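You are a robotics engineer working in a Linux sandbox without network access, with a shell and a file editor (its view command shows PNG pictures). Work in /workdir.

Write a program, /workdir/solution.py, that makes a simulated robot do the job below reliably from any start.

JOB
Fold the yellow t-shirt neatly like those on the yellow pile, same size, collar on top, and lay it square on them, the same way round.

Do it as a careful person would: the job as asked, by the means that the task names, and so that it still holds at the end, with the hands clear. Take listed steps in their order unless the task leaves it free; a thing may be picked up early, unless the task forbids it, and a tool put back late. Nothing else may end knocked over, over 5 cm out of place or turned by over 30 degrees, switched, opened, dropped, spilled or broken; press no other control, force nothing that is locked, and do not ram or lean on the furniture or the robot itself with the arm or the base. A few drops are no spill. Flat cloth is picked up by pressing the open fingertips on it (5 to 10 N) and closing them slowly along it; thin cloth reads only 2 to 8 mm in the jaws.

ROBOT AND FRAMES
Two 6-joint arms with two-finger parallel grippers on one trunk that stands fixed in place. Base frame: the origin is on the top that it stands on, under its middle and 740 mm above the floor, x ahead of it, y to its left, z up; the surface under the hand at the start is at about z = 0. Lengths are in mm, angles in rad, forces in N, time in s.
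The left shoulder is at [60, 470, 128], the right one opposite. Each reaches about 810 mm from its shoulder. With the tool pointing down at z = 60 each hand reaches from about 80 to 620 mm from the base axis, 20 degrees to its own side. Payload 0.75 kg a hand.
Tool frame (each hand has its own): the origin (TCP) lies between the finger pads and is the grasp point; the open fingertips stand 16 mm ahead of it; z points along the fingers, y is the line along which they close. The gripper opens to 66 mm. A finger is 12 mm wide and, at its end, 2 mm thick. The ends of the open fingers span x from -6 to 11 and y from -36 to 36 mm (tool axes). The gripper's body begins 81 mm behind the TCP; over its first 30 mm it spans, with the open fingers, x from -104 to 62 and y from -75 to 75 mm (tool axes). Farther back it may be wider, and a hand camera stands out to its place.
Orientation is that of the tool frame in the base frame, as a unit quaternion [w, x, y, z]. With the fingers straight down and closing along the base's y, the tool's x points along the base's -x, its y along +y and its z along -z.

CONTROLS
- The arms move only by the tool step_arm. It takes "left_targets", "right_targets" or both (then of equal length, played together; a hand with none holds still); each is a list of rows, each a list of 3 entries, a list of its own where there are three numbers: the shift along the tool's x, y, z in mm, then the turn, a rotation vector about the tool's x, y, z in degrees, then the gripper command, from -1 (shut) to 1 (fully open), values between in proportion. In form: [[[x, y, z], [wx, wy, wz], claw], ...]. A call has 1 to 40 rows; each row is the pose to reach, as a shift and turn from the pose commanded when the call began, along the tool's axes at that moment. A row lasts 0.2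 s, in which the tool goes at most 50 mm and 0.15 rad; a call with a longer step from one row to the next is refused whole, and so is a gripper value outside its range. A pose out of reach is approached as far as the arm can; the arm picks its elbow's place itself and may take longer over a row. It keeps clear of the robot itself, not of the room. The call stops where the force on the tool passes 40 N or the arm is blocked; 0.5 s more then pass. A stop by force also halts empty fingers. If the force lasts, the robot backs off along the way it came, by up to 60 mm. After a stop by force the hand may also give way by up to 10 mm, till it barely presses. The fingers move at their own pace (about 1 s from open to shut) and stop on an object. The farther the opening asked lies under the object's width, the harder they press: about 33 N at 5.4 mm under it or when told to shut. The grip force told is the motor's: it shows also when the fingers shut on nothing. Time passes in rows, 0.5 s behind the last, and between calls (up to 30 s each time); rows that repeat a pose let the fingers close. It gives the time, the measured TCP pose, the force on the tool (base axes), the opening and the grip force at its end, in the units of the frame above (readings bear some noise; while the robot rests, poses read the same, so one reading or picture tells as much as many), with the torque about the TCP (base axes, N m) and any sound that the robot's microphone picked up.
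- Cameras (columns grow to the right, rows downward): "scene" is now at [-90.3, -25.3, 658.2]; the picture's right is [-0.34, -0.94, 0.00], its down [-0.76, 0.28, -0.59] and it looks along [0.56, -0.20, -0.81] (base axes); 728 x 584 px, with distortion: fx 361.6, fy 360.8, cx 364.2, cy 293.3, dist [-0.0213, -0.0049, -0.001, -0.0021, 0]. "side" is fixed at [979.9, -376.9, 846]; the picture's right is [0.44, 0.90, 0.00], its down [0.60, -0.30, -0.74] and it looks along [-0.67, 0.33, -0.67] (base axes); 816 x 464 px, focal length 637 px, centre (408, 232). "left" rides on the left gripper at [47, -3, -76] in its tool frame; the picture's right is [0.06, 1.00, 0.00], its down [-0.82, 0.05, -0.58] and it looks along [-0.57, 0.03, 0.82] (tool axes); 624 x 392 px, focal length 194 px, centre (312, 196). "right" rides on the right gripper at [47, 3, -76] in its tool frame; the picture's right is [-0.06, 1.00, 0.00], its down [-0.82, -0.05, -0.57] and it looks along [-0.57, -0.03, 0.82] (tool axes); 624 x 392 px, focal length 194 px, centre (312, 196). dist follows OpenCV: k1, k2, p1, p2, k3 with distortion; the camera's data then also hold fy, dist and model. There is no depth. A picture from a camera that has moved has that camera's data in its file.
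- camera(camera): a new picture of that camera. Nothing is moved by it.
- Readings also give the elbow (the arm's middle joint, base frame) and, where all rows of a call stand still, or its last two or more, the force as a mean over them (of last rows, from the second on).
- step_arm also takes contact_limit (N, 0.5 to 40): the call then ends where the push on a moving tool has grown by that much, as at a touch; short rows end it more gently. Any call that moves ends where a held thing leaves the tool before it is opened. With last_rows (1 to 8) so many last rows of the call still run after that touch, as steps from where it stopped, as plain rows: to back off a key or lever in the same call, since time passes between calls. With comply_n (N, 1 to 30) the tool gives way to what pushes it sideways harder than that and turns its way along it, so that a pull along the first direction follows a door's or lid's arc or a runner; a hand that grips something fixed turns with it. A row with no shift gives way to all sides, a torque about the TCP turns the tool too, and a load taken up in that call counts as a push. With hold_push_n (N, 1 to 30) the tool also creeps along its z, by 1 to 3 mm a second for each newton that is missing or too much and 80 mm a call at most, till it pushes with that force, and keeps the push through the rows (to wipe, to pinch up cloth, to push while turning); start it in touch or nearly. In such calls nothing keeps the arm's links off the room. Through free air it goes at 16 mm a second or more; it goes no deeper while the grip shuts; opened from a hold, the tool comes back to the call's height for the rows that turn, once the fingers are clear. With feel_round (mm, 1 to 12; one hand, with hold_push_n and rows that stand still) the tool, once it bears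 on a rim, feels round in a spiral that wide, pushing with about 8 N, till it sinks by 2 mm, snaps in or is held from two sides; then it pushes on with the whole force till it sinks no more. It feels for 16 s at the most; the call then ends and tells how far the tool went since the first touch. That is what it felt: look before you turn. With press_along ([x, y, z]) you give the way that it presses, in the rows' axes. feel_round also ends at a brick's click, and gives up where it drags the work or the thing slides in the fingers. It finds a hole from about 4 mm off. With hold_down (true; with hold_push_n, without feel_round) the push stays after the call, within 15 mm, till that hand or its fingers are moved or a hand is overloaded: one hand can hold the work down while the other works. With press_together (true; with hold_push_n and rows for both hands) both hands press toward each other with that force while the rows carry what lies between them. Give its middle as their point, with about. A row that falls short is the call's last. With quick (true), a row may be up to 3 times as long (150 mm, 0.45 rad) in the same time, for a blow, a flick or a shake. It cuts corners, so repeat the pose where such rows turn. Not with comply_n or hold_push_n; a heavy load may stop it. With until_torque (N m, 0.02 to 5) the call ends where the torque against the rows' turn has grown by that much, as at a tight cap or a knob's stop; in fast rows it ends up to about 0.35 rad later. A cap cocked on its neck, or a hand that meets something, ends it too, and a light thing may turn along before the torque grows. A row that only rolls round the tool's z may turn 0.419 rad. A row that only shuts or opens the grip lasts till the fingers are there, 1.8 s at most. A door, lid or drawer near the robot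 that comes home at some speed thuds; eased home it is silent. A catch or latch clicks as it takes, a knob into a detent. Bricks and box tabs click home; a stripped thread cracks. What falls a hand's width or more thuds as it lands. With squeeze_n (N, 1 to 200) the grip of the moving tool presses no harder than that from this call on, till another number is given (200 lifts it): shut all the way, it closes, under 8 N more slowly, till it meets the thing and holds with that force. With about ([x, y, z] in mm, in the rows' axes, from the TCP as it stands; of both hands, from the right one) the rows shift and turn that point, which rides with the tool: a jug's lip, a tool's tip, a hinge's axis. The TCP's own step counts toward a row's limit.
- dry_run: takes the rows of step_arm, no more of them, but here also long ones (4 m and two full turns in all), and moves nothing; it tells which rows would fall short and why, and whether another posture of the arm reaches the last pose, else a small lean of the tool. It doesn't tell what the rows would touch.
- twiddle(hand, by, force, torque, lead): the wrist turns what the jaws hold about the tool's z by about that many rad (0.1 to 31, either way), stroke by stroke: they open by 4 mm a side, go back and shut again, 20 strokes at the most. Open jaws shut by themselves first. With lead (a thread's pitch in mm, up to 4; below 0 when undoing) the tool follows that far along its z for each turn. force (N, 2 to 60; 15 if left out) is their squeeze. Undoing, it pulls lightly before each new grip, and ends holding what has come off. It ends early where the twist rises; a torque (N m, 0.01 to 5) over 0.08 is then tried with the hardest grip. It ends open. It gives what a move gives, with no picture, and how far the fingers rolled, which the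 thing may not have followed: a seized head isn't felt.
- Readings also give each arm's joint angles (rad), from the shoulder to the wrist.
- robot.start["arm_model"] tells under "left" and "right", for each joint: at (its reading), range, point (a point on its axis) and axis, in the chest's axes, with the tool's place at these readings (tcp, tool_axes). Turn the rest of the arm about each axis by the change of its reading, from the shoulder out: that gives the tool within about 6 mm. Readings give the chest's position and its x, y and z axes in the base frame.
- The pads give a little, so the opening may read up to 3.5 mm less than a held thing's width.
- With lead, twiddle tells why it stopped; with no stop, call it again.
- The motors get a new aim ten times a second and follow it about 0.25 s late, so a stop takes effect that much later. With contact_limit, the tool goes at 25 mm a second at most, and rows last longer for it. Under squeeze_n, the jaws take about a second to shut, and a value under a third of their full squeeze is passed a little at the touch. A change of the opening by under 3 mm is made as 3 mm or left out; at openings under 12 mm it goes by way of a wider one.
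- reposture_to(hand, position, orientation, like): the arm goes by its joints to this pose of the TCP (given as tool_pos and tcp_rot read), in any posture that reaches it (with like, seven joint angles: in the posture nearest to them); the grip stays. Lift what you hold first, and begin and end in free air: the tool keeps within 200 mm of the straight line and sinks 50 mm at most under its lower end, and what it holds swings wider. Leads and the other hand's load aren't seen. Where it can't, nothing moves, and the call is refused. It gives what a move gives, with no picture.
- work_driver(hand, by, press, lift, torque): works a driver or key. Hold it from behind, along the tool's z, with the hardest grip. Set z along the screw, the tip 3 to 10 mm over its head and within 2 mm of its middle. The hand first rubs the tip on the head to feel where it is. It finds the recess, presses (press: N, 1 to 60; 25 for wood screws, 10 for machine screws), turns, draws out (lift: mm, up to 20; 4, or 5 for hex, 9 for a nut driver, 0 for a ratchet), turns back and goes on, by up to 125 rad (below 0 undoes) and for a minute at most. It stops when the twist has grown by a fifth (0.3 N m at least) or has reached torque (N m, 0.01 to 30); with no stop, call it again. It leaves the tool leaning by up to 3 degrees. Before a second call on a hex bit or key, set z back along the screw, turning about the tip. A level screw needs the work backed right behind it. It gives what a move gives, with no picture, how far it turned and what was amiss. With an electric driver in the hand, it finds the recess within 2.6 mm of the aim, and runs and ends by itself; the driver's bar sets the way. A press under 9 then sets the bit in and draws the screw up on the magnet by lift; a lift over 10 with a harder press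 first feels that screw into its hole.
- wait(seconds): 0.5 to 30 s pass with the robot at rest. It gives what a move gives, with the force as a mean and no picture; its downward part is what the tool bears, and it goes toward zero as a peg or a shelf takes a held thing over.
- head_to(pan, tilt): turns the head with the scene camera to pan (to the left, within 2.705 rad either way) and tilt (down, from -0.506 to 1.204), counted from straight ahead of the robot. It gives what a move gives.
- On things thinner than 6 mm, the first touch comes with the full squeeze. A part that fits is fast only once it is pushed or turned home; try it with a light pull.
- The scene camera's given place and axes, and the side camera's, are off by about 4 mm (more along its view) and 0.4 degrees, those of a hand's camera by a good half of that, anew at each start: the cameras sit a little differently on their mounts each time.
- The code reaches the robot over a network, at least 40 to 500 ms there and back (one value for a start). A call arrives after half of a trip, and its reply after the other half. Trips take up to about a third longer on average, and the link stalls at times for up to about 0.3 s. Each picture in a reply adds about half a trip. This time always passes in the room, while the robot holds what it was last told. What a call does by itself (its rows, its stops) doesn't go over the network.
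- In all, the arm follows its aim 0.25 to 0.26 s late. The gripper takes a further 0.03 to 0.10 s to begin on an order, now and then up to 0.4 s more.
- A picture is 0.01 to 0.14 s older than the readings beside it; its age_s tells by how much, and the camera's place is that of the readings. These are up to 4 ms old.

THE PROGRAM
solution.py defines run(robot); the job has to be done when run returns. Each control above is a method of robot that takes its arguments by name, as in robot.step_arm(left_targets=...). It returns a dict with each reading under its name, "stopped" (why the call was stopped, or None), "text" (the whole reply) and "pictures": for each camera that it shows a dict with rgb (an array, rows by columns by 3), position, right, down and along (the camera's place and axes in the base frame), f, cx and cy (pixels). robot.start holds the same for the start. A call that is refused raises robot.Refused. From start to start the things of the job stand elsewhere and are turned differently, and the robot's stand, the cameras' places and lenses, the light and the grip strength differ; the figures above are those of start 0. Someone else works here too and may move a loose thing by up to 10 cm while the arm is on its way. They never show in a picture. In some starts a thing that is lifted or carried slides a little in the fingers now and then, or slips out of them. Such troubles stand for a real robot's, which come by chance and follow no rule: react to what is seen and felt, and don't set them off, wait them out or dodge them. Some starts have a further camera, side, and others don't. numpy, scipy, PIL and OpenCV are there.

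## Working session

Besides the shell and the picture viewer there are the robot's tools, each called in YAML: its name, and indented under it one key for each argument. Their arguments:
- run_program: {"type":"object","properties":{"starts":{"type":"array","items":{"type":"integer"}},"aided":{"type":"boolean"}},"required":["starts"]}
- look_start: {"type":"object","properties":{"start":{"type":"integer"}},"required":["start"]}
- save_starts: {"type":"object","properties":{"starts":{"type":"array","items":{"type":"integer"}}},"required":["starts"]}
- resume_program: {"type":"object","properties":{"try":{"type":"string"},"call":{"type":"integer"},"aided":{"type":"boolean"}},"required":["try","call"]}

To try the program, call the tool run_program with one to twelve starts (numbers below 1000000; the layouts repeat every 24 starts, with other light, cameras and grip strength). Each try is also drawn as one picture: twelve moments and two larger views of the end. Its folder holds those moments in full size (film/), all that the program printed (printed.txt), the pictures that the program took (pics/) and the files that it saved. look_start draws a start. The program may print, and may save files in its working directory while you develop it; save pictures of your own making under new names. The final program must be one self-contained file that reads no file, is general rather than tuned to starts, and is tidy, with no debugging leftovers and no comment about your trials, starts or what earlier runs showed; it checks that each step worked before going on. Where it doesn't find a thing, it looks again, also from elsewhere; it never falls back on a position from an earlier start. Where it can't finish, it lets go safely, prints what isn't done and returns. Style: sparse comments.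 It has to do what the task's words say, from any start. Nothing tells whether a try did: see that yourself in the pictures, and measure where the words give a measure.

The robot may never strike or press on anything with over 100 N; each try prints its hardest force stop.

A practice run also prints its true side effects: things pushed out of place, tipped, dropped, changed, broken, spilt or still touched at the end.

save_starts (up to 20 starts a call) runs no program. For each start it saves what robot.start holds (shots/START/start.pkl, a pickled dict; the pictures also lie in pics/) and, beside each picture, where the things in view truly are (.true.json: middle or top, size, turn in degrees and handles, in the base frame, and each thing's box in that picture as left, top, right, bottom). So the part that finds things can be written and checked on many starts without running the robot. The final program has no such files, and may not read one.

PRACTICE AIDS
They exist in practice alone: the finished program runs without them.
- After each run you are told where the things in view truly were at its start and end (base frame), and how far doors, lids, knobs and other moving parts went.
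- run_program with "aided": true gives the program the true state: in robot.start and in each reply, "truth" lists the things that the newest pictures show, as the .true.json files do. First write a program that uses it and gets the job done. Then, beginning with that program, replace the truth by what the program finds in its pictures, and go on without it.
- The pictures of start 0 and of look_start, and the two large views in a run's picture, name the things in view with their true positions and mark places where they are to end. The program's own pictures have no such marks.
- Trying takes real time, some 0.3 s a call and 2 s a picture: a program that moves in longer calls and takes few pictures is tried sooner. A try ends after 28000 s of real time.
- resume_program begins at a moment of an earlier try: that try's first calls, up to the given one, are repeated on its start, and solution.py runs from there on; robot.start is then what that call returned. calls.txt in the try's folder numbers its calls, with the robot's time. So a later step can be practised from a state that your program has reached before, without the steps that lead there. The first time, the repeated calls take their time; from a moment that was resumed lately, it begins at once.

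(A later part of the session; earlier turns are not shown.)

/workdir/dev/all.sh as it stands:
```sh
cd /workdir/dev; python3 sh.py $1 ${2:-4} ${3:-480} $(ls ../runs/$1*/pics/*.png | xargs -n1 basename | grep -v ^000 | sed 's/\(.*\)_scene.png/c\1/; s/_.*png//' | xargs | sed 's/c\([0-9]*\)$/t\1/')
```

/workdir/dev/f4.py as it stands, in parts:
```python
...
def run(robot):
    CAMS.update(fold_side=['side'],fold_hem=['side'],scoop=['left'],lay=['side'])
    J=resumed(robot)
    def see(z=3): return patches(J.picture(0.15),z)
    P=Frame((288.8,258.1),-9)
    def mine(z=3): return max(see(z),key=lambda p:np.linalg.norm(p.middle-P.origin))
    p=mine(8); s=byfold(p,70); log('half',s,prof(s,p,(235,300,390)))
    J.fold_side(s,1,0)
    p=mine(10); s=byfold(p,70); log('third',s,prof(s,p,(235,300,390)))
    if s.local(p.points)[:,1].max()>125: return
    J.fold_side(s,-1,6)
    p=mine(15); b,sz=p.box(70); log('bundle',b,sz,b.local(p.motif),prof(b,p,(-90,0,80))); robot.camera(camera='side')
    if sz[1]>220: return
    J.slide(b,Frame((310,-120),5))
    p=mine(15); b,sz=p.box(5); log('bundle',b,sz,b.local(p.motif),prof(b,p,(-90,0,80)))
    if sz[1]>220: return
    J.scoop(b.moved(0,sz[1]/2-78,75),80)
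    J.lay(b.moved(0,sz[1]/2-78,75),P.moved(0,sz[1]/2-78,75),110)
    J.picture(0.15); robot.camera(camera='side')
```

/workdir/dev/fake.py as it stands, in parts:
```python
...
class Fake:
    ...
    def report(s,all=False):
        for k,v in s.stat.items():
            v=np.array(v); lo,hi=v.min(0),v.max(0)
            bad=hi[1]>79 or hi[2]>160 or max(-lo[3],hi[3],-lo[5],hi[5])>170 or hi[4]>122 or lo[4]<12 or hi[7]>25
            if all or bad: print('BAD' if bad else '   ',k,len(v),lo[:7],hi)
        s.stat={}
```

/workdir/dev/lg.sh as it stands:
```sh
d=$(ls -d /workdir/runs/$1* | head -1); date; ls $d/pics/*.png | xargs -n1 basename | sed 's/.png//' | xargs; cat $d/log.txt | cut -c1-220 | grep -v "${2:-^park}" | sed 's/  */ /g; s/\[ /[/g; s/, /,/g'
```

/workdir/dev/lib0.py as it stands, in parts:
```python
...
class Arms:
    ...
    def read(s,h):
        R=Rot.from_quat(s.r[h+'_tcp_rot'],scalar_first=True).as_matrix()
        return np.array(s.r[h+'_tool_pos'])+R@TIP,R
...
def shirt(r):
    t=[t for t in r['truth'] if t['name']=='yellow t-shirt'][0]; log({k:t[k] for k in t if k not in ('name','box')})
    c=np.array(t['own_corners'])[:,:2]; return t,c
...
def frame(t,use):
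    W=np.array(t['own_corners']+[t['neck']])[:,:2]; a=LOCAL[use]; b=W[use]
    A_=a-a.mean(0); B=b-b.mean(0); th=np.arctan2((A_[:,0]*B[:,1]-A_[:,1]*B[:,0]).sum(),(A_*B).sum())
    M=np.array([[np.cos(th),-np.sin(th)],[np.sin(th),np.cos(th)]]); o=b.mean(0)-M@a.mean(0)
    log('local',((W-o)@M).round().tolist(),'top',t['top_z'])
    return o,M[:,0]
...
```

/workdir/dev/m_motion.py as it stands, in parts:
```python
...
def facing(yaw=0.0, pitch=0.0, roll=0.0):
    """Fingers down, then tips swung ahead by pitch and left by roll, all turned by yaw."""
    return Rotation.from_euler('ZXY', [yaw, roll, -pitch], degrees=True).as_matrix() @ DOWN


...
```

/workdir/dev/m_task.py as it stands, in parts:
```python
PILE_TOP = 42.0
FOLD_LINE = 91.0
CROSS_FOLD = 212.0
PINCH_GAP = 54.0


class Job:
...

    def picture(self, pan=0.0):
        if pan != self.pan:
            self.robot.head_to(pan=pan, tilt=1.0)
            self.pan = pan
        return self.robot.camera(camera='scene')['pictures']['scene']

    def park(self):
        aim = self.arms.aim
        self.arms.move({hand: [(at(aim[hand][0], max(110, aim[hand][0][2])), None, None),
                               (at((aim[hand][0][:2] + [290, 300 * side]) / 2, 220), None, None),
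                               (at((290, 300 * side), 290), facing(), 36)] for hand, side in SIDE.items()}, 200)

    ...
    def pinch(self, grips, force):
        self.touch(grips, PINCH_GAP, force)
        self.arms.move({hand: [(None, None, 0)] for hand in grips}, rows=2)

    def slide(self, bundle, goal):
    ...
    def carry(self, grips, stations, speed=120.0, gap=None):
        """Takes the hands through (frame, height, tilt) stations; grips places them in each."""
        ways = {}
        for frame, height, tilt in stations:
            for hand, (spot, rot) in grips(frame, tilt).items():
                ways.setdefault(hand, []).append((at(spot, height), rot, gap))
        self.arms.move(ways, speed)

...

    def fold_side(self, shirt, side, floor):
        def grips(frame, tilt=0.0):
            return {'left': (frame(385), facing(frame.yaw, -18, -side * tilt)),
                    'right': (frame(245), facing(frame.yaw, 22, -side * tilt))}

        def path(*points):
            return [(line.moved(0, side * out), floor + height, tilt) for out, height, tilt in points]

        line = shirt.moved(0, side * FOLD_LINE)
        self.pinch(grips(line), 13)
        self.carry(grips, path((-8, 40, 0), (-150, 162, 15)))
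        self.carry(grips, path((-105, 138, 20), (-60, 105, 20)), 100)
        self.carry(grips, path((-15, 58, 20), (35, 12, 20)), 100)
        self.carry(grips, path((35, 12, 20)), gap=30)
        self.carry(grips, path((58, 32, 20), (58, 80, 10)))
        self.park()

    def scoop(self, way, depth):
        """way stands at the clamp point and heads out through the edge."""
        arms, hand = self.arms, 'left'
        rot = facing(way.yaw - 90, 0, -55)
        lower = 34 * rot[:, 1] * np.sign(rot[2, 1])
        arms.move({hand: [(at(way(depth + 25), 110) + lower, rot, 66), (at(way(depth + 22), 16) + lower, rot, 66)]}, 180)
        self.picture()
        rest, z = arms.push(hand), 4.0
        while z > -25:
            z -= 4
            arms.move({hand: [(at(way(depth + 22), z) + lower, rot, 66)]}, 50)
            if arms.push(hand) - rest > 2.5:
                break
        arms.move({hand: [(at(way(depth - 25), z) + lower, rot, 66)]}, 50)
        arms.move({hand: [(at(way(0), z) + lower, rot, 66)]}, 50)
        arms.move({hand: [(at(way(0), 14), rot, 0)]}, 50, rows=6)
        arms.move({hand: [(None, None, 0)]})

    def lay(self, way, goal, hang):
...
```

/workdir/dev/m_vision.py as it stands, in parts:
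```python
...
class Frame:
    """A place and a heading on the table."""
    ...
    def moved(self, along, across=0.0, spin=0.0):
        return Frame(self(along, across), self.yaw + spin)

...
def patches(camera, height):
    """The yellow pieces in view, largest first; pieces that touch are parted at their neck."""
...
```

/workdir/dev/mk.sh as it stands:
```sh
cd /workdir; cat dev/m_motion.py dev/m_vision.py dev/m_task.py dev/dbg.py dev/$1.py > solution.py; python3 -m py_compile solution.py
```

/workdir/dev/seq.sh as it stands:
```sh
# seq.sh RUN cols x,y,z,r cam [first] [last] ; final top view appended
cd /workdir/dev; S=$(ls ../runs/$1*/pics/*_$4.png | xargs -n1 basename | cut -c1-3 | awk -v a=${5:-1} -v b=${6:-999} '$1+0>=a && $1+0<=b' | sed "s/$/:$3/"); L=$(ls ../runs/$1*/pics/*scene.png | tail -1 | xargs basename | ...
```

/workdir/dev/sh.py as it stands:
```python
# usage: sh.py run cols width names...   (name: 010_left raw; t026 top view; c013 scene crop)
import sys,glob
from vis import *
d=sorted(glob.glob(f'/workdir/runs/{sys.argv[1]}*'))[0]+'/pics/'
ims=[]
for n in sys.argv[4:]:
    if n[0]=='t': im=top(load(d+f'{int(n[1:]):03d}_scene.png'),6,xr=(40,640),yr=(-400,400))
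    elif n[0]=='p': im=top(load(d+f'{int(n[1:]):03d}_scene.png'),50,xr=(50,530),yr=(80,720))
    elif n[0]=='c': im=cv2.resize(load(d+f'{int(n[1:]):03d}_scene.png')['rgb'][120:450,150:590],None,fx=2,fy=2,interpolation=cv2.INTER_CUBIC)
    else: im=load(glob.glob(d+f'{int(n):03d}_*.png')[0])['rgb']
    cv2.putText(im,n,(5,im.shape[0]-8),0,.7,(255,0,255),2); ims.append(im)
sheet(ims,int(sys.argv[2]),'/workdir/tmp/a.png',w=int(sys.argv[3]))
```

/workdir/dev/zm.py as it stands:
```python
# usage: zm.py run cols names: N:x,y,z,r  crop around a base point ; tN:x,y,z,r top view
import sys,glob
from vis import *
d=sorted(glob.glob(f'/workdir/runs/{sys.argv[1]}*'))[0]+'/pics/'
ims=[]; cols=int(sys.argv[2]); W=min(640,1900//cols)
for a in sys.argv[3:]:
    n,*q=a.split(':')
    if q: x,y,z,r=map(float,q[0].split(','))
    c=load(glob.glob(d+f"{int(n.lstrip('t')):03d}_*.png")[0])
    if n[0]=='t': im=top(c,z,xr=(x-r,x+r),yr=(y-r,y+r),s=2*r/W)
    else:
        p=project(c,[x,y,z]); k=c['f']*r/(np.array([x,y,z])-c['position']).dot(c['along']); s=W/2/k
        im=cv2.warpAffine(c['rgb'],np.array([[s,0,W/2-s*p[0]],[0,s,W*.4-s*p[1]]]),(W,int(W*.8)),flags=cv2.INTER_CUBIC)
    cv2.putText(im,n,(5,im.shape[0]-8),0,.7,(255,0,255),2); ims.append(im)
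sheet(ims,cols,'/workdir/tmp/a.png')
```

View /workdir/tmp/a.png

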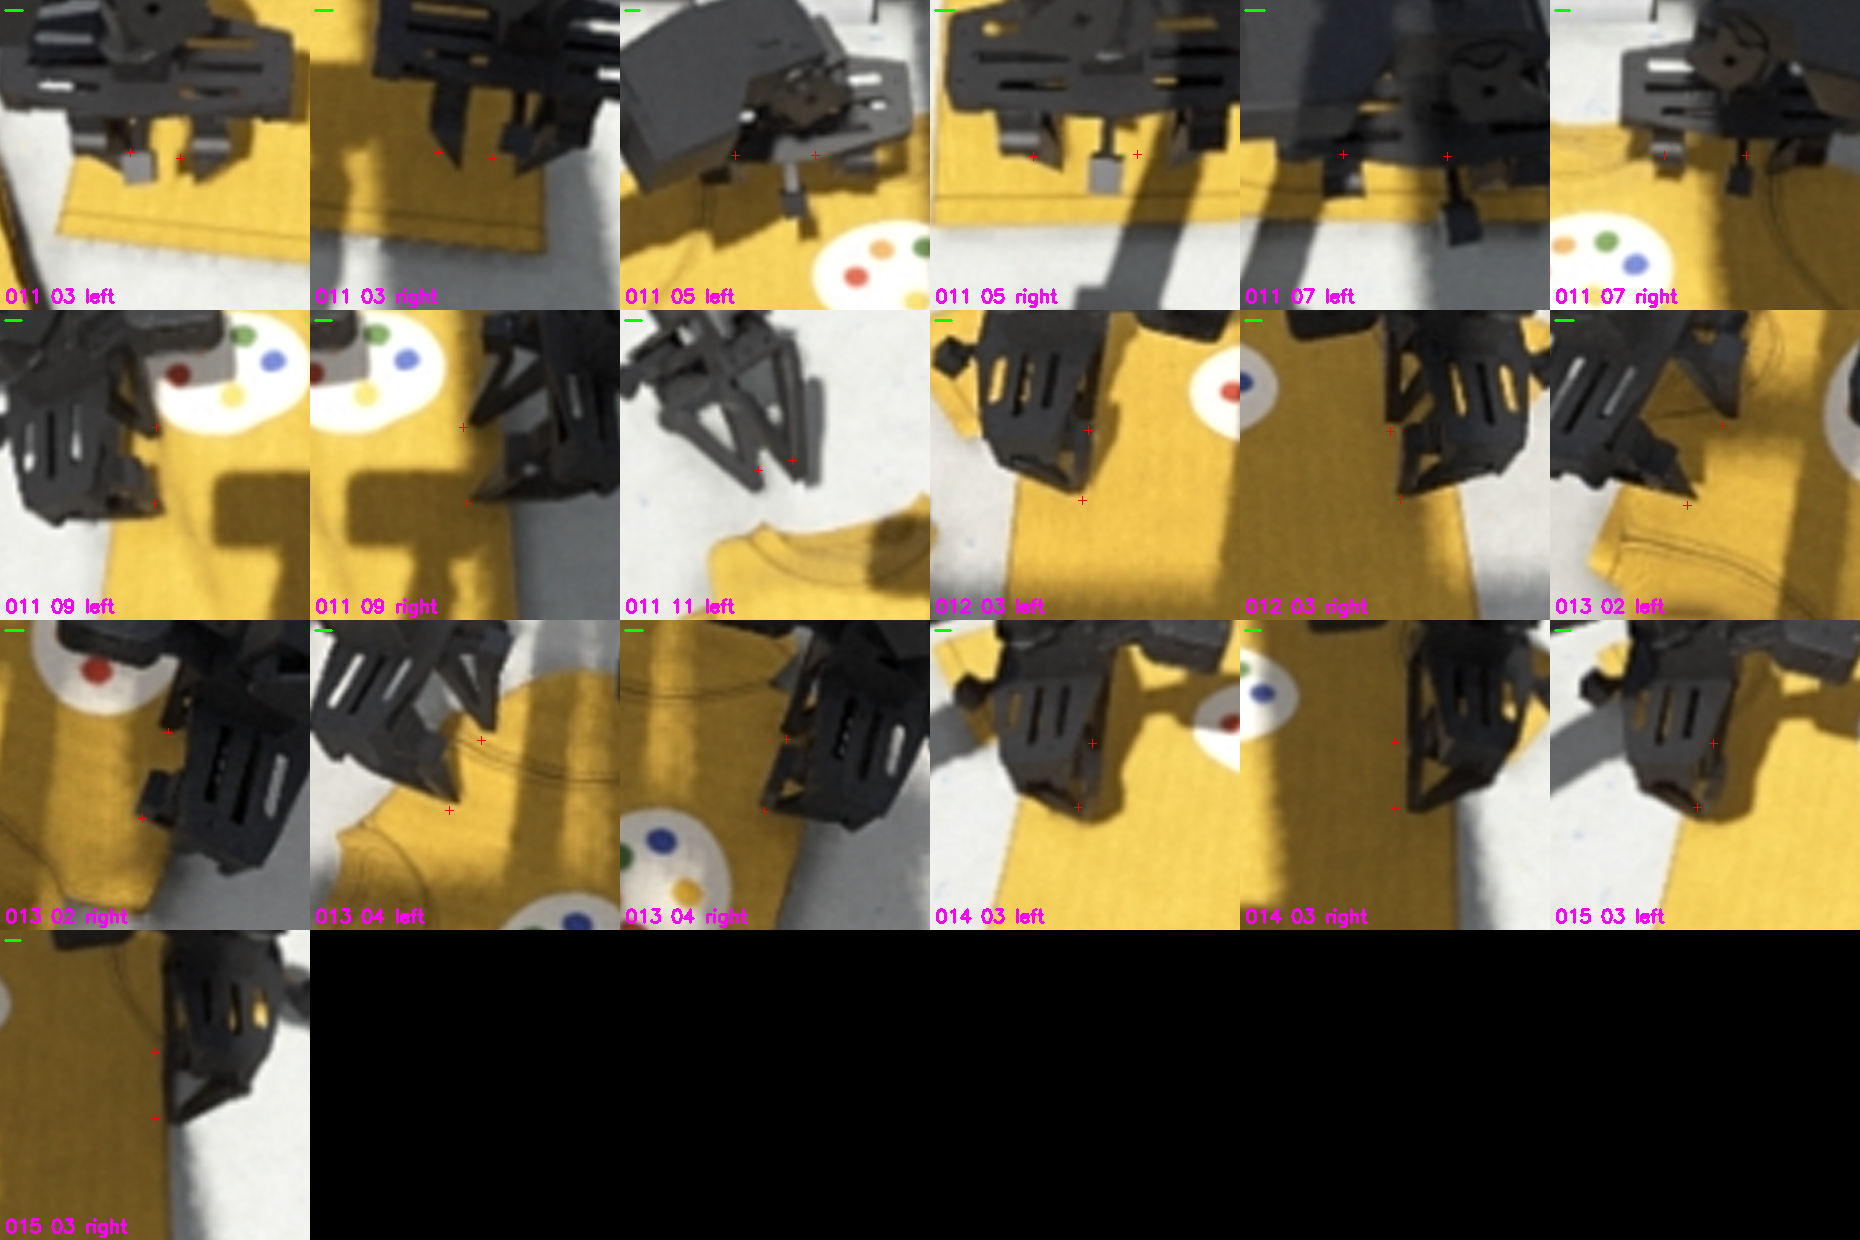

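```bash
cd /workdir/dev; cp old_task_planB.py m_task.py; python3 - <<'E'
s=open('m_task.py').read()
a=s.index("    def fold_side("); b=s.index("    def scoop(")
s=s[:a]+'''    def fold_side(self, shirt, side, floor, start, end):
        def grips(frame, tilt=0.0):
            return {'left': (frame(385), facing(frame.yaw, -18, -side * tilt)),
                    'right': (frame(250), facing(frame.yaw, 22, -side * tilt))}

        def path(*points):
            return [(line.moved(0, side * out), floor + height, tilt) for out, height, tilt in points]

        line = shirt.moved(0, side * FOLD_LINE)
        self.pinch(grips(line), 13)
        self.carry(grips, path((-10, 40, 0), (start / 2, 135, 5), (start, 158, 15)))
        self.carry(grips, path((start + 15, 130, 25), (start + 55, 95, 30)), 100)
        self.carry(grips, path((end - 55, 50, 32)), 100)
        self.carry(grips, path((end, 12, 32)), 100)
        self.carry(grips, path((end, 16, 32)), gap=28)
        self.carry(grips, path((end + 35, 36, 25), (end + 35, 80, 10)))
        self.park()

'''+s[b:]
s=s.replace("FOLD_LINE = 91.0","FOLD_LINE = 86.0").replace("def picture(self, pan=0.0)","def picture(self, pan=0.15)")
open('m_task.py','w').write(s)
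s=open('f4.py').read()
s=s.replace("J.fold_side(s,1,0)","J.fold_side(s,1,0,-150,25); CAMS.update(fold_side=['side'])").replace("J.fold_side(s,-1,6)","J.fold_side(s,-1,6,-185,-22)").replace("fold_side=['side'],fold_hem","fold_side=['scene'],fold_hem")
s=s.replace("def see(z=3): return patches(J.picture(0.15),z)","def see(z=3):\n        c=dict(J.picture()); c['position']=np.array(c['position'])+[-7,5,0]; return patches(c,z)").replace("(288.8,258.1)","(281.8,263.1)")
open('f4.py','w').write(s)
E
cat > k.py <<'E'
from fake import *
R=Fake(); J=Job(R); J.park(); R.report()
J.fold_side(Frame((197,-349),70),1,0,-150,25); R.report(1)
J.fold_side(Frame((150,-331),70),-1,6,-185,-22); R.report(1)
J.slide(Frame((262,-20),70),Frame((310,-120),5)); R.report(1)
b=Frame((310,-120),5); P=Frame((282,263),-9)
J.scoop(b.moved(0,12,75),80); J.lay(b.moved(0,12,75),P.moved(0,12,75),110); R.report(1)
E
python3 k.py | grep -v park; bash mk.sh f4
```

```text
BAD ('fold_side', 'left') 50 [ -77.    0.   49.  -20.   16. -175.  334.] [-39.  41. 113.  58. 101. 177. 550. 351.   0.]
    ('fold_side', 'right') 50 [ 41.  -4.  82. -54.  22. -15. 334.] [ 94.  29. 113.   1.  98.  55. 458.  10.   0.]
    ('fold_side', 'left') 50 [ -61.    3.   35.  -32.   59. -129.  474.] [-39.  66.  77.  -2. 101. -45. 579.   8.   0.]
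    ('fold_side', 'right') 51 [ 36.  -1.  81.  -0.  26. -56. 356.] [ 72.  33. 108.  48.  98.  32. 462.   8.   0.]
    ('slide', 'left') 36 [-73.  -3.  43. -30.  18. -36. 363.] [-39.  63. 106.  21. 100.  80. 565.  18.   0.]
    ('slide', 'right') 36 [ 38.  -1.  79.   1.  19. -91. 283.] [ 53.  38. 124.  30. 100.  31. 467.  11.   0.]
    ('scoop', 'left') 33 [-57.   0.  66. -81.  36. -38. 435.] [-38.  55.  88.  -5.  98.  25. 507.  10.   0.]
    ('lay', 'left') 46 [-69.   1.  35. -62.  37. -59. 300.] [  3.  58. 121.  -3.  84.  49. 579.  15.   0.]
```

resume_program:
  try: "012_start4"
  call: 23
  aided: true

```text
start 4: the program crashed; ended at 59 s after 14 calls; force stops 0; side effects: tee is still touched; picture: runs/016_start4/film.png
truly, at the start (base frame, mm): yellow t-shirt middle [409.0, -70.0, 2.0], its own corners (two of the hem, then the upper outer ends) [[181.0, 100.0, 2.0], [175.0, -232.0, 2.0], [519.0, -324.0, 3.0], [528.0, 180.0, 3.0]], the middle of its top edge [612.0, -74.0, 2.0], 100% lying open; folded yellow t-shirt middle [283.0, 255.0, 31.0], turned -99.0 degrees; folded yellow t-shirt middle [291.0, 241.0, 10.0], turned -102.0 degrees; wooden chest middle [324.0, -455.0, 39.0], turned -90.0 degrees; wooden foot middle [239.0, -510.0, 17.0], turned -90.0 degrees
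truly, at the end (base frame, mm): yellow t-shirt middle [307.0, -53.0, 13.0], its own corners (two of the hem, then the upper outer ends) [[295.0, 58.0, 2.0], [467.0, -17.0, 2.0], [452.0, -94.0, 1.0], [314.0, -50.0, 1.0]], the middle of its top edge [321.0, 65.0, 6.0], 40% lying open; folded yellow t-shirt middle [291.0, 241.0, 10.0], turned -102.0 degrees; folded yellow t-shirt middle [283.0, 255.0, 31.0], turned -99.0 degrees; wooden chest middle [324.0, -455.0, 39.0], turned -90.0 degrees; wooden foot middle [239.0, -510.0, 17.0], turned -90.0 degrees
Traceback (most recent call last):
  File "solution.py", line 454, in run
    J.fold_side(s,1,0,-150,25); CAMS.update(fold_side=['side'])
    ~~~~~~~~~~~^^^^^^^^^^^^^^^
  File "solution.py", line 365, in fold_side
    self.carry(grips, path((end, 12, 32)), 100)
    ~~~~~~~~~~^^^^^^^^^^^^^^^^^^^^^^^^^^^^^^^^^
  File "solution.py", line 334, in carry
    self.arms.move(ways, speed)
    ~~~~~~~~~~~~~~^^^^^^^^^^^^^
  File "solution.py", line 142, in move
    self.play(targets, ways)
    ~~~~~~~~~^^^^^^^^^^^^^^^
  File "solution.py", line 413, in play
    try: _play(s,targets,hands)
         ~~~~~^^^^^^^^^^^^^^^^^
  File "solution.py", line 156, in play
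    raise Trouble(f'a move ended early ({why})')
<run_path>.Trouble: a move ended early (left hand out of reach, approached as far as the arm can)
```

```bash
cd /workdir/dev; bash lg.sh 016; python3 - <<'E'
s=open('m_task.py').read()
s=s.replace("(frame(385), facing(frame.yaw, -18, -side * tilt))","(frame(385), facing(frame.yaw - 180, 28, side * tilt))").replace("facing(frame.yaw, 22, -side * tilt)","facing(frame.yaw, 26, -side * tilt)")
open('m_task.py','w').write(s)
E
python3 k.py | grep -v park | head -4; bash seq.sh 016 3 280,-20,50,200 scene 36
```

```text
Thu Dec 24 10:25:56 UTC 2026
032_scene 034_scene 040_scene 042_scene 044_scene
half <[196.8 -348.5] 70.1> ([(235,-169,162),(300,-213,219),(390,-196,186)],'u',[(-70,223,442),(0,222,436),(70,222,444)])
touch t43.2 w16 | l [247 43 22] e[3 -3 7] F[2 -2 5] op 52.2 0 | r [201 -84 22] e[-2 -1 4] F[1 2 5] op 52.5 0 
 T [[195,96,2],[495,-18,3],[474,-87,1],[147,20,1],[347,58,5]] 27.0
press t44.5 w24 | l [247 43 -6] e[2 -2 10] F[2 -3 10] op 52.2 0 | r [201 -84 -6] e[0 3 12] F[-1 1 16] op 52.5 0 
press t45.2 w33 | l [247 43 -16] e[3 -6 19] F[2 -2 19] op 52.5 1 | r [201 -84 -9] e[1 5 14] F[0 -2 19] op 52.5 0 
pinch t51.6 w95 | l [247 43 -16] e[2 -7 18] F[-3 3 15] op 7.0 10 | r [201 -84 -9] e[0 6 14] F[-2 -6 16] op 6.4 20 
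 T [[221,84,2],[479,-26,4],[458,-98,1],[147,18,1],[332,58,5]] 29.0
fold_side t54.6 w120 | l [388 -8 158] e[-3 1 8] F[-13 15 -6] op 6.4 8 | r [342 -135 158] e[-2 3 4] F[-5 -6 -5] op 6.4 20 
 T [[395,24,112],[476,-17,2],[455,-94,1],[351,-44,31],[408,39,103]] 185.0
fold_side t56.2 w135 | l [337 10 95] e[-2 0 3] F[9 -17 -2] op 6.4 8 | r [291 -117 95] e[-1 0 5] F[1 3 6] op 6.1 19 
 T [[341,41,43],[471,-17,2],[455,-94,1],[318,-50,1],[357,52,36]] 117.0
fold_side t57.8 w149 | l [276 32 50] e[1 0 6] F[5 -17 -4] op 6.4 7 | r [229 -94 50] e[0 0 3] F[2 -4 3] op 6.1 20 
 T [[294,55,2],[471,-17,2],[455,-94,1],[318,-50,1],[323,61,5]] 73.0
fold_side t59.0 w161 | l [247 42 34] e[0 0 0] F[4 -15 -4] op 6.4 7 | r [191 -79 25] e[0 0 0] F[2 -10 1] op 6.1 20 
 ['left hand out of reach,approached as far as the arm can: row 3 (row 3: joint 6 at its end (1 is at the shoulder); short by 10.0 mm and 0.0 rad)']
 T [[295,58,2],[467,-17,2],[452,-94,1],[314,-50,1],[321,65,6]] 50.0
BAD ('fold_side', 'left') 55 [-73.  -3.  57. -38.   2. -82. 307.] [-39.  38. 119. 132. 100.  82. 531.  80.   0.]
    ('fold_side', 'right') 55 [ 39.  -5.  81. -61.  15. -17. 319.] [ 94.  28. 116.   2. 100.  61. 462.  12.   0.]
    ('fold_side', 'left') 55 [-58.   0.  35. -39.  53. -32. 445.] [-38.  67.  86.  -1. 100.  79. 578.   8.   0.]
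    ('fold_side', 'right') 56 [ 35.  -1.  80.  -0.  21. -61. 343.] [ 72.  32. 111.  53. 100.  34. 465.   9.   0.]
```

View /workdir/tmp/a.png

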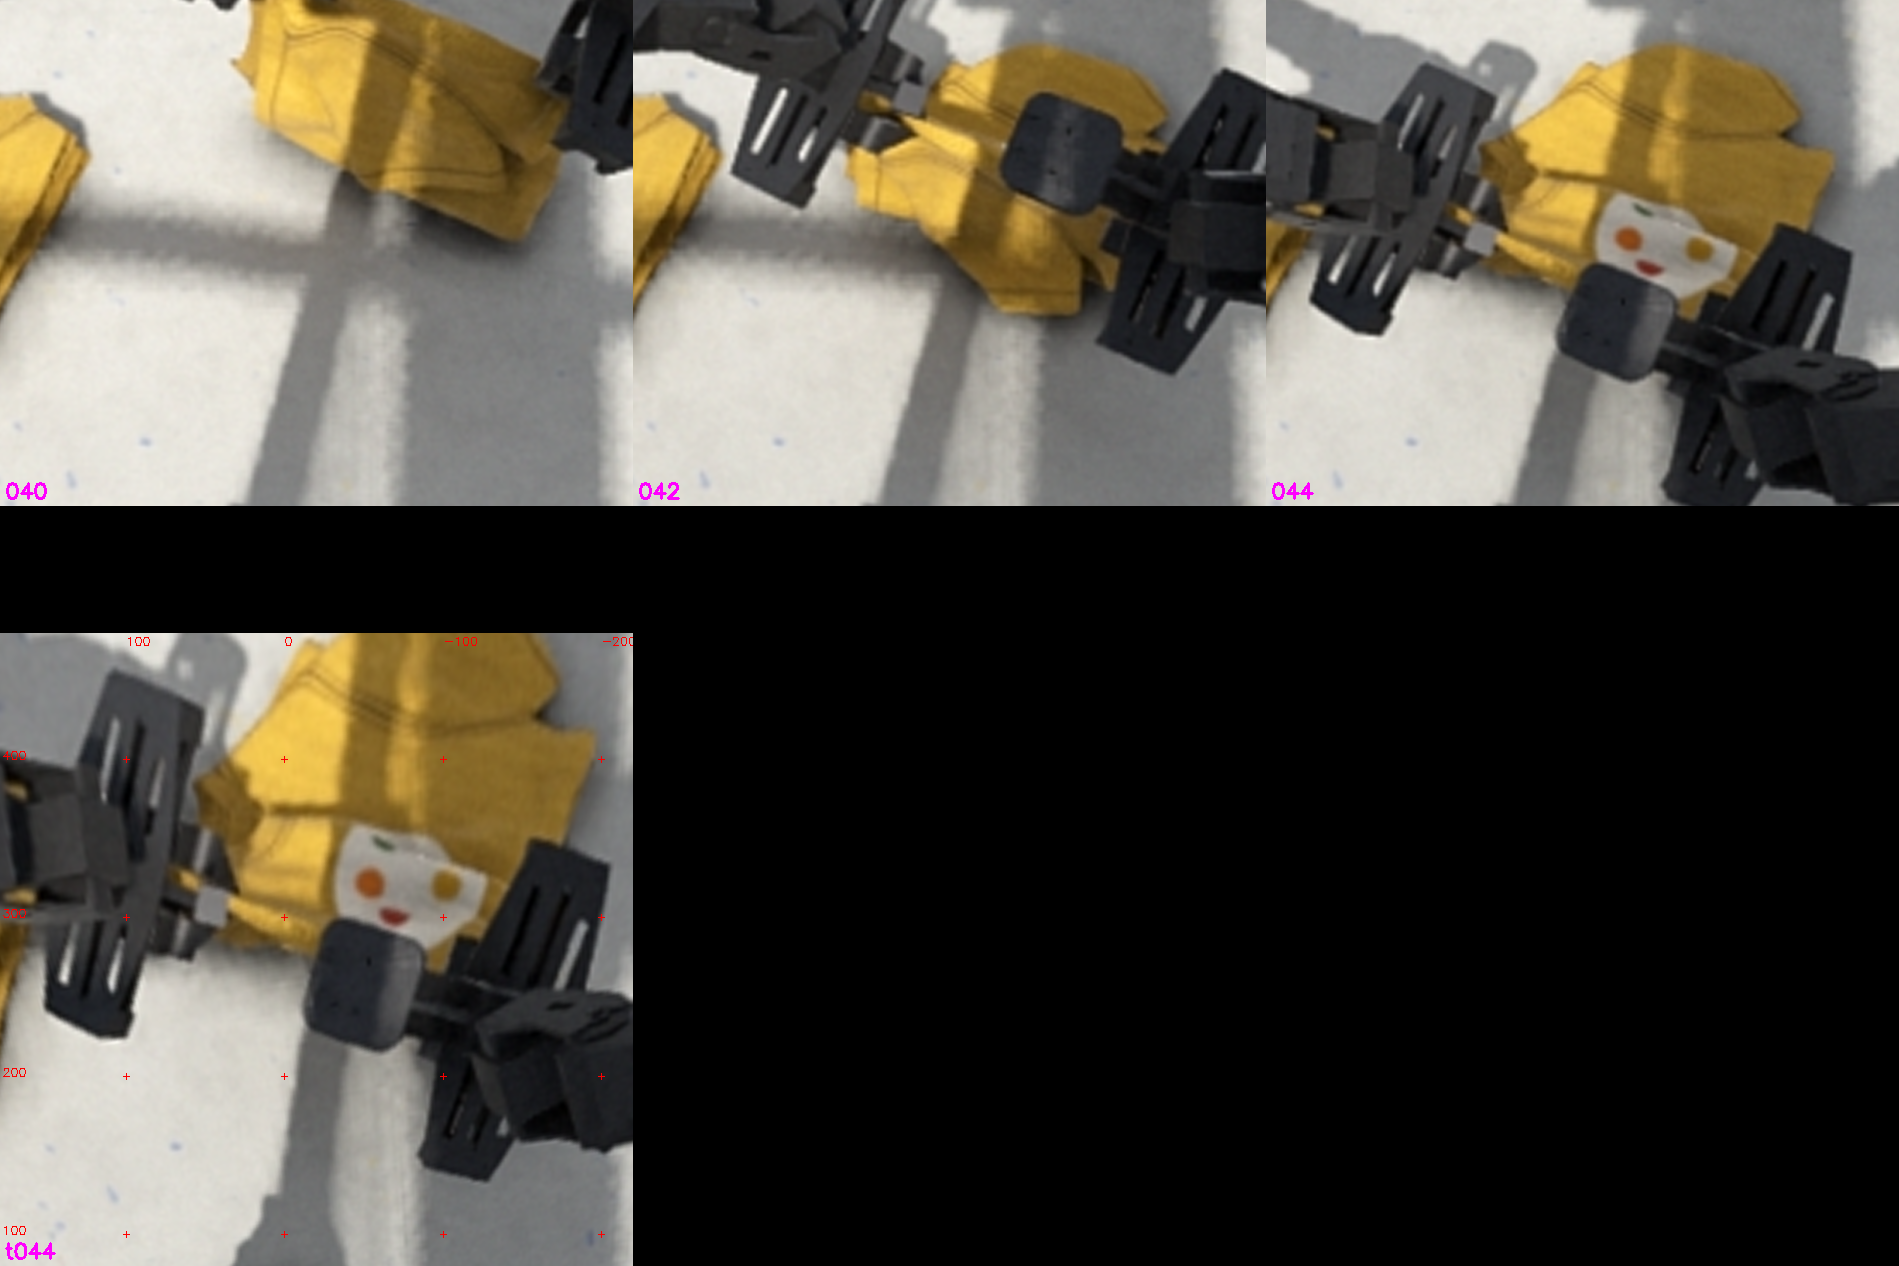

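```bash
cd /workdir/dev; python3 - <<'E'
s=open('m_task.py').read()
a=s.index("    def fold_side("); b=s.index("    def scoop(")
s=s[:a]+'''    def fold_side(self, shirt, side, points):
        def grips(frame, tilt=0.0):
            return {'left': (frame(385), facing(frame.yaw, -18, -side * tilt)),
                    'right': (frame(250), facing(frame.yaw, 22, -side * tilt))}

        def path(*points):
            return [(line.moved(0, side * out), height, tilt) for out, height, tilt in points]

        line = shirt.moved(0, side * FOLD_LINE)
        self.pinch(grips(line), 13)
        self.carry(grips, path(*points[:3]))
        for point in points[3:]:
            self.carry(grips, path(point), 100)
        end, low, tilt = points[-1]
        self.carry(grips, path((end, low + 2, tilt)), gap=28)
        self.carry(grips, path((end + 30, low + 22, 20), (end + 30, 80, 10)))
        self.park()

'''+s[b:]
s=s.replace("PINCH_GAP = 54.0","""PINCH_GAP = 54.0
FIRST_SIDE = [(-10, 40, 0), (-75, 135, 5), (-140, 168, 10), (-100, 135, 15), (-55, 100, 20), (-15, 55, 20), (35, 12, 20)]
SECOND_SIDE = [(-10, 45, 0), (-90, 140, 5), (-185, 164, 15), (-170, 136, 25), (-130, 100, 30), (-77, 56, 32), (-22, 18, 32)]""")
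open('m_task.py','w').write(s)
E
sed -i 's/1,0,-150,25/1,FIRST_SIDE/; s/-1,6,-185,-22/-1,SECOND_SIDE/' k.py f4.py; python3 k.py | grep BAD; bash mk.sh f4
```

```text
(no output)
```

resume_program:
  try: "012_start4"
  call: 23
  aided: true

```text
start 4: the program ran to its end; ended at 139 s after 87 calls; force stops 0; side effects: none; picture: runs/017_start4/film.png
truly, at the start (base frame, mm): yellow t-shirt middle [409.0, -70.0, 2.0], its own corners (two of the hem, then the upper outer ends) [[181.0, 100.0, 2.0], [175.0, -232.0, 2.0], [519.0, -324.0, 3.0], [528.0, 180.0, 3.0]], the middle of its top edge [612.0, -74.0, 2.0], 100% lying open; folded yellow t-shirt middle [283.0, 255.0, 31.0], turned -99.0 degrees; folded yellow t-shirt middle [291.0, 241.0, 10.0], turned -102.0 degrees; wooden chest middle [324.0, -455.0, 39.0], turned -90.0 degrees; wooden foot middle [239.0, -510.0, 17.0], turned -90.0 degrees
truly, at the end (base frame, mm): yellow t-shirt middle [268.0, 246.0, 60.0], its own corners (two of the hem, then the upper outer ends) [[350.0, 232.0, 43.0], [321.0, 227.0, 43.0], [301.0, 274.0, 64.0], [261.0, 176.0, 42.0]], the middle of its top edge [367.0, 234.0, 48.0], 22% lying open; folded yellow t-shirt middle [283.0, 255.0, 31.0], turned -99.0 degrees; folded yellow t-shirt middle [291.0, 241.0, 10.0], turned -102.0 degrees; wooden chest middle [324.0, -455.0, 39.0], turned -90.0 degrees; wooden foot middle [239.0, -510.0, 17.0], turned -90.0 degrees; wooden pelvis middle [325.0, -560.0, 27.0], turned -90.0 degrees; wooden foot middle [239.0, -570.0, 17.0], turned -90.0 degrees
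```

```bash
cd /workdir/dev; bash lg.sh 017 '^park\|^press'; bash all.sh 017 5 380
```

```text
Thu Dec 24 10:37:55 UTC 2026
032_scene 034_scene 040_scene 042_scene 044_scene 046_scene 048_scene 050_scene 052_scene 054_scene 056_scene 065_side 067_side 070_side 072_side 074_side 076_side 079_side 081_scene 082_side 084_scene 089_scene 091_left 092_scene 094_left 096_left 098_left 100_left 102_left 105_left 107_left 109_left 111_side 114_side 116_side 118_side 120_side 123_side 125_scene 126_side
half <[196.8 -348.5] 70.1> ([(235,-169,162),(300,-213,219),(390,-196,186)],'u',[(-70,223,442),(0,222,436),(70,222,444)])
touch t43.5 w12 | l [247 43 22] e[2 -4 6] F[1 -2 5] op 52.2 0 | r [201 -84 22] e[-1 -1 4] F[1 2 6] op 52.5 0 
 T [[195,96,2],[495,-18,3],[474,-87,1],[147,20,1],[347,58,5]] 27.0
pinch t47.2 w41 | l [247 43 -16] e[2 -7 19] F[-3 5 15] op 5.5 32 | r [201 -84 -10] e[1 7 15] F[1 4 20] op 6.1 32 
 T [[220,84,2],[478,-28,4],[455,-99,1],[147,19,1],[332,57,5]] 30.0
fold_side t50.2 w69 | l [379 -5 168] e[-4 1 7] F[-14 15 -9] op 5.2 32 | r [333 -132 168] e[-2 2 3] F[-4 -3 -6] op 6.1 32 
 T [[383,28,122],[472,-17,2],[452,-95,1],[344,-40,43],[401,39,112]] 195.0
fold_side t51.4 w85 | l [341 9 135] e[-4 -1 3] F[11 -17 2] op 5.2 32 | r [295 -118 135] e[-3 0 -2] F[8 14 2] op 5.8 32 
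 T [[346,39,83],[468,-17,2],[452,-95,1],[308,-29,6],[365,48,74]] 157.0
fold_side t52.6 w97 | l [299 24 100] e[-2 -1 5] F[8 -17 -1] op 5.2 32 | r [253 -103 100] e[-2 -1 4] F[1 4 6] op 5.8 32 
 T [[311,53,50],[469,-17,2],[451,-95,1],[299,-40,1],[342,59,46]] 124.0
fold_side t54.1 w112 | l [261 38 55] e[1 0 5] F[7 -17 -3] op 5.2 32 | r [215 -89 55] e[0 0 3] F[1 4 5] op 5.8 32 
 T [[284,64,7],[469,-17,2],[451,-95,1],[298,-40,1],[327,65,16]] 78.0
fold_side t55.5 w126 | l [214 55 12] e[3 -1 7] F[5 -12 -2] op 5.2 32 | r [168 -72 12] e[4 -2 3] F[1 -5 6] op 6.1 32 
 T [[274,67,2],[446,-7,2],[437,-89,1],[293,-35,1],[299,75,6]] 36.0
fold_side t56.9 w140 | l [214 55 14] e[3 1 3] F[3 -6 -5] op 28.1 0 | r [168 -72 14] e[2 -3 0] F[1 -6 0] op 28.1 0 
fold_side t58.3 w149 | l [186 65 80] e[4 0 2] F[0 -1 -9] op 28.1 0 | r [140 -62 80] e[0 -2 -2] F[-1 0 -9] op 28.1 0 
third <[142.3 -327. ] 68.8> ([(235,-161,89),(300,-218,94),(390,-187,94)],'u',[(-70,219,435),(0,221,433),(70,221,442)])
touch t66.3 w161 | l [362 1 22] e[2 1 7] F[3 -3 5] op 52.8 0 | r [313 -125 22] e[-1 -1 5] F[2 1 6] op 55.1 0 
 T [[273,65,2],[446,-8,2],[437,-89,1],[292,-35,1],[300,71,6]] 30.0
pinch t78.7 w270 | l [362 1 -23] e[3 -8 26] F[-7 7 15] op 8.4 8 | r [313 -125 -13] e[2 9 18] F[-1 -1 19] op 6.4 25 
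 T [[290,60,2],[427,0,2],[433,-90,1],[304,-42,1],[327,59,6]] 37.0
fold_side t82.0 w298 | l [190 68 164] e[2 0 3] F[8 -14 1] op 7.5 5 | r [141 -58 164] e[-2 -1 -3] F[1 2 -8] op 6.1 24 
 T [[282,60,4],[209,91,111],[198,29,32],[304,-41,1],[202,108,110]] 196.0
fold_side t83.2 w308 | l [204 62 136] e[1 1 5] F[-10 12 -5] op 7.5 4 | r [155 -64 136] e[0 -3 1] F[0 1 5] op 6.1 24 
 T [[281,60,3],[217,88,85],[203,22,10],[303,-41,1],[209,106,84]] 168.0
fold_side t84.4 w320 | l [241 48 100] e[3 0 6] F[-11 13 -4] op 7.5 4 | r [192 -78 100] e[1 0 1] F[-1 1 4] op 6.1 24 
 T [[282,60,3],[249,77,51],[206,19,9],[303,-40,1],[230,98,55]] 132.0
fold_side t85.8 w333 | l [290 29 56] e[4 0 8] F[-16 17 -2] op 7.5 5 | r [241 -97 56] e[-1 0 3] F[-10 -7 0] op 6.1 24 
 T [[282,60,2],[292,60,11],[208,19,9],[303,-40,1],[259,88,34]] 89.0
fold_side t87.4 w349 | l [341 9 18] e[4 -1 9] F[-2 0 4] op 7.5 5 | r [293 -117 18] e[1 1 4] F[-11 -7 2] op 6.1 24 
 T [[295,54,1],[313,52,4],[234,11,10],[310,-44,1],[304,69,15]] 53.0
fold_side t88.7 w361 | l [341 9 20] e[5 -1 5] F[11 -12 2] op 28.4 0 | r [293 -117 20] e[2 2 4] F[-6 -4 1] op 28.1 0 
fold_side t90.2 w371 | l [369 -2 80] e[4 -1 9] F[15 -16 -1] op 28.4 0 | r [321 -128 80] e[0 2 0] F[5 2 -6] op 28.1 0 
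bundle <[262. -20.4] 69.0> [211. 173.5] [-35. -3.] ([(-90,-88,84),(0,-85,87),(80,-92,87)],'u',[(-70,-103,100),(0,-107,104),(70,-106,108)])
touch t99.1 w385 | l [224 41 22] e[1 2 9] F[1 -2 5] op 40.3 0 | r [300 -81 22] e[-1 0 4] F[2 1 6] op 40.0 0 
slide t103.6 w434 | l [348 -59 -6] e[4 -3 15] F[-16 19 4] op 40.3 0 | r [272 -181 -6] e[6 10 16] F[11 10 11] op 40.0 0 
 T [[389,-113,16],[395,-113,13],[328,-79,10],[312,-153,1],[410,-109,36]] 42.0
 T [[389,-115,11],[393,-116,8],[328,-78,9],[311,-159,1],[411,-112,28]] 39.0
bundle <[301.5 -110.4] 2.0> [211.1 162.1] [-27.3 -4.1] ([(-90,-86,79),(0,-81,80),(80,-78,77)],'u',[(-70,-99,104),(0,-103,116),(70,-109,104)])
scoop t113.1 w455 | l [320 -27 44] e[-2 2 11] F[3 -2 5] op 66.1 0 
scoop t114.2 w459 | l [320 -27 28] e[-2 2 10] F[1 0 5] op 66.1 0 
scoop t115.1 w460 | l [320 -27 24] e[-2 1 8] F[-1 3 5] op 66.1 0 
scoop t115.9 w462 | l [320 -27 20] e[-2 1 8] F[-3 3 6] op 66.1 0 
scoop t116.7 w464 | l [320 -27 16] e[-1 1 11] F[-8 11 11] op 65.5 0 
scoop t118.3 w471 | l [309 -73 16] e[5 1 12] F[-9 16 6] op 65.8 0 
scoop t120.2 w490 | l [297 -126 16] e[5 -1 11] F[-8 21 8] op 65.8 0 
 T [[385,-132,12],[389,-133,10],[324,-106,15],[307,-174,1],[407,-128,28]] 45.0
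scoop t122.2 w509 | l [301 -107 14] e[4 0 4] F[10 -15 -7] op 9.6 32 
 T [[385,-127,3],[389,-132,1],[322,-99,27],[307,-175,1],[405,-111,19]] 57.0
scoop t123.0 w518 | l [301 -107 14] e[3 1 3] F[8 -12 -8] op 9.6 32 
lay t125.7 w546 | l [287 -172 197] e[2 0 4] F[8 -21 2] op 9.3 31 
 T [[349,-143,175],[355,-142,172],[297,-163,214],[324,-180,113],[364,-131,208]] 253.0
lay t128.8 w578 | l [223 134 197] e[1 2 2] F[6 -14 2] op 9.0 30 
 T [[292,145,174],[298,140,165],[232,132,213],[239,141,106],[307,139,200]] 261.0
lay t130.9 w600 | l [258 211 119] e[2 0 7] F[0 -1 4] op 9.0 30 
 T [[320,216,83],[323,217,79],[275,213,138],[258,176,43],[346,222,111]] 175.0
lay t132.5 w618 | l [282 266 56] e[1 -1 6] F[-1 0 4] op 9.0 30 
 T [[349,232,43],[321,227,43],[301,269,71],[261,176,43],[365,237,48]] 101.0
lay t133.4 w627 | l [282 266 62] e[-2 0 1] F[4 -2 -8] op 29.9 0 
 T [[350,232,43],[321,227,43],[300,272,67],[261,176,42],[367,234,49]] 99.0
lay t136.1 w640 | l [327 367 142] e[0 -1 4] F[1 -1 -10] op 29.9 0 
```

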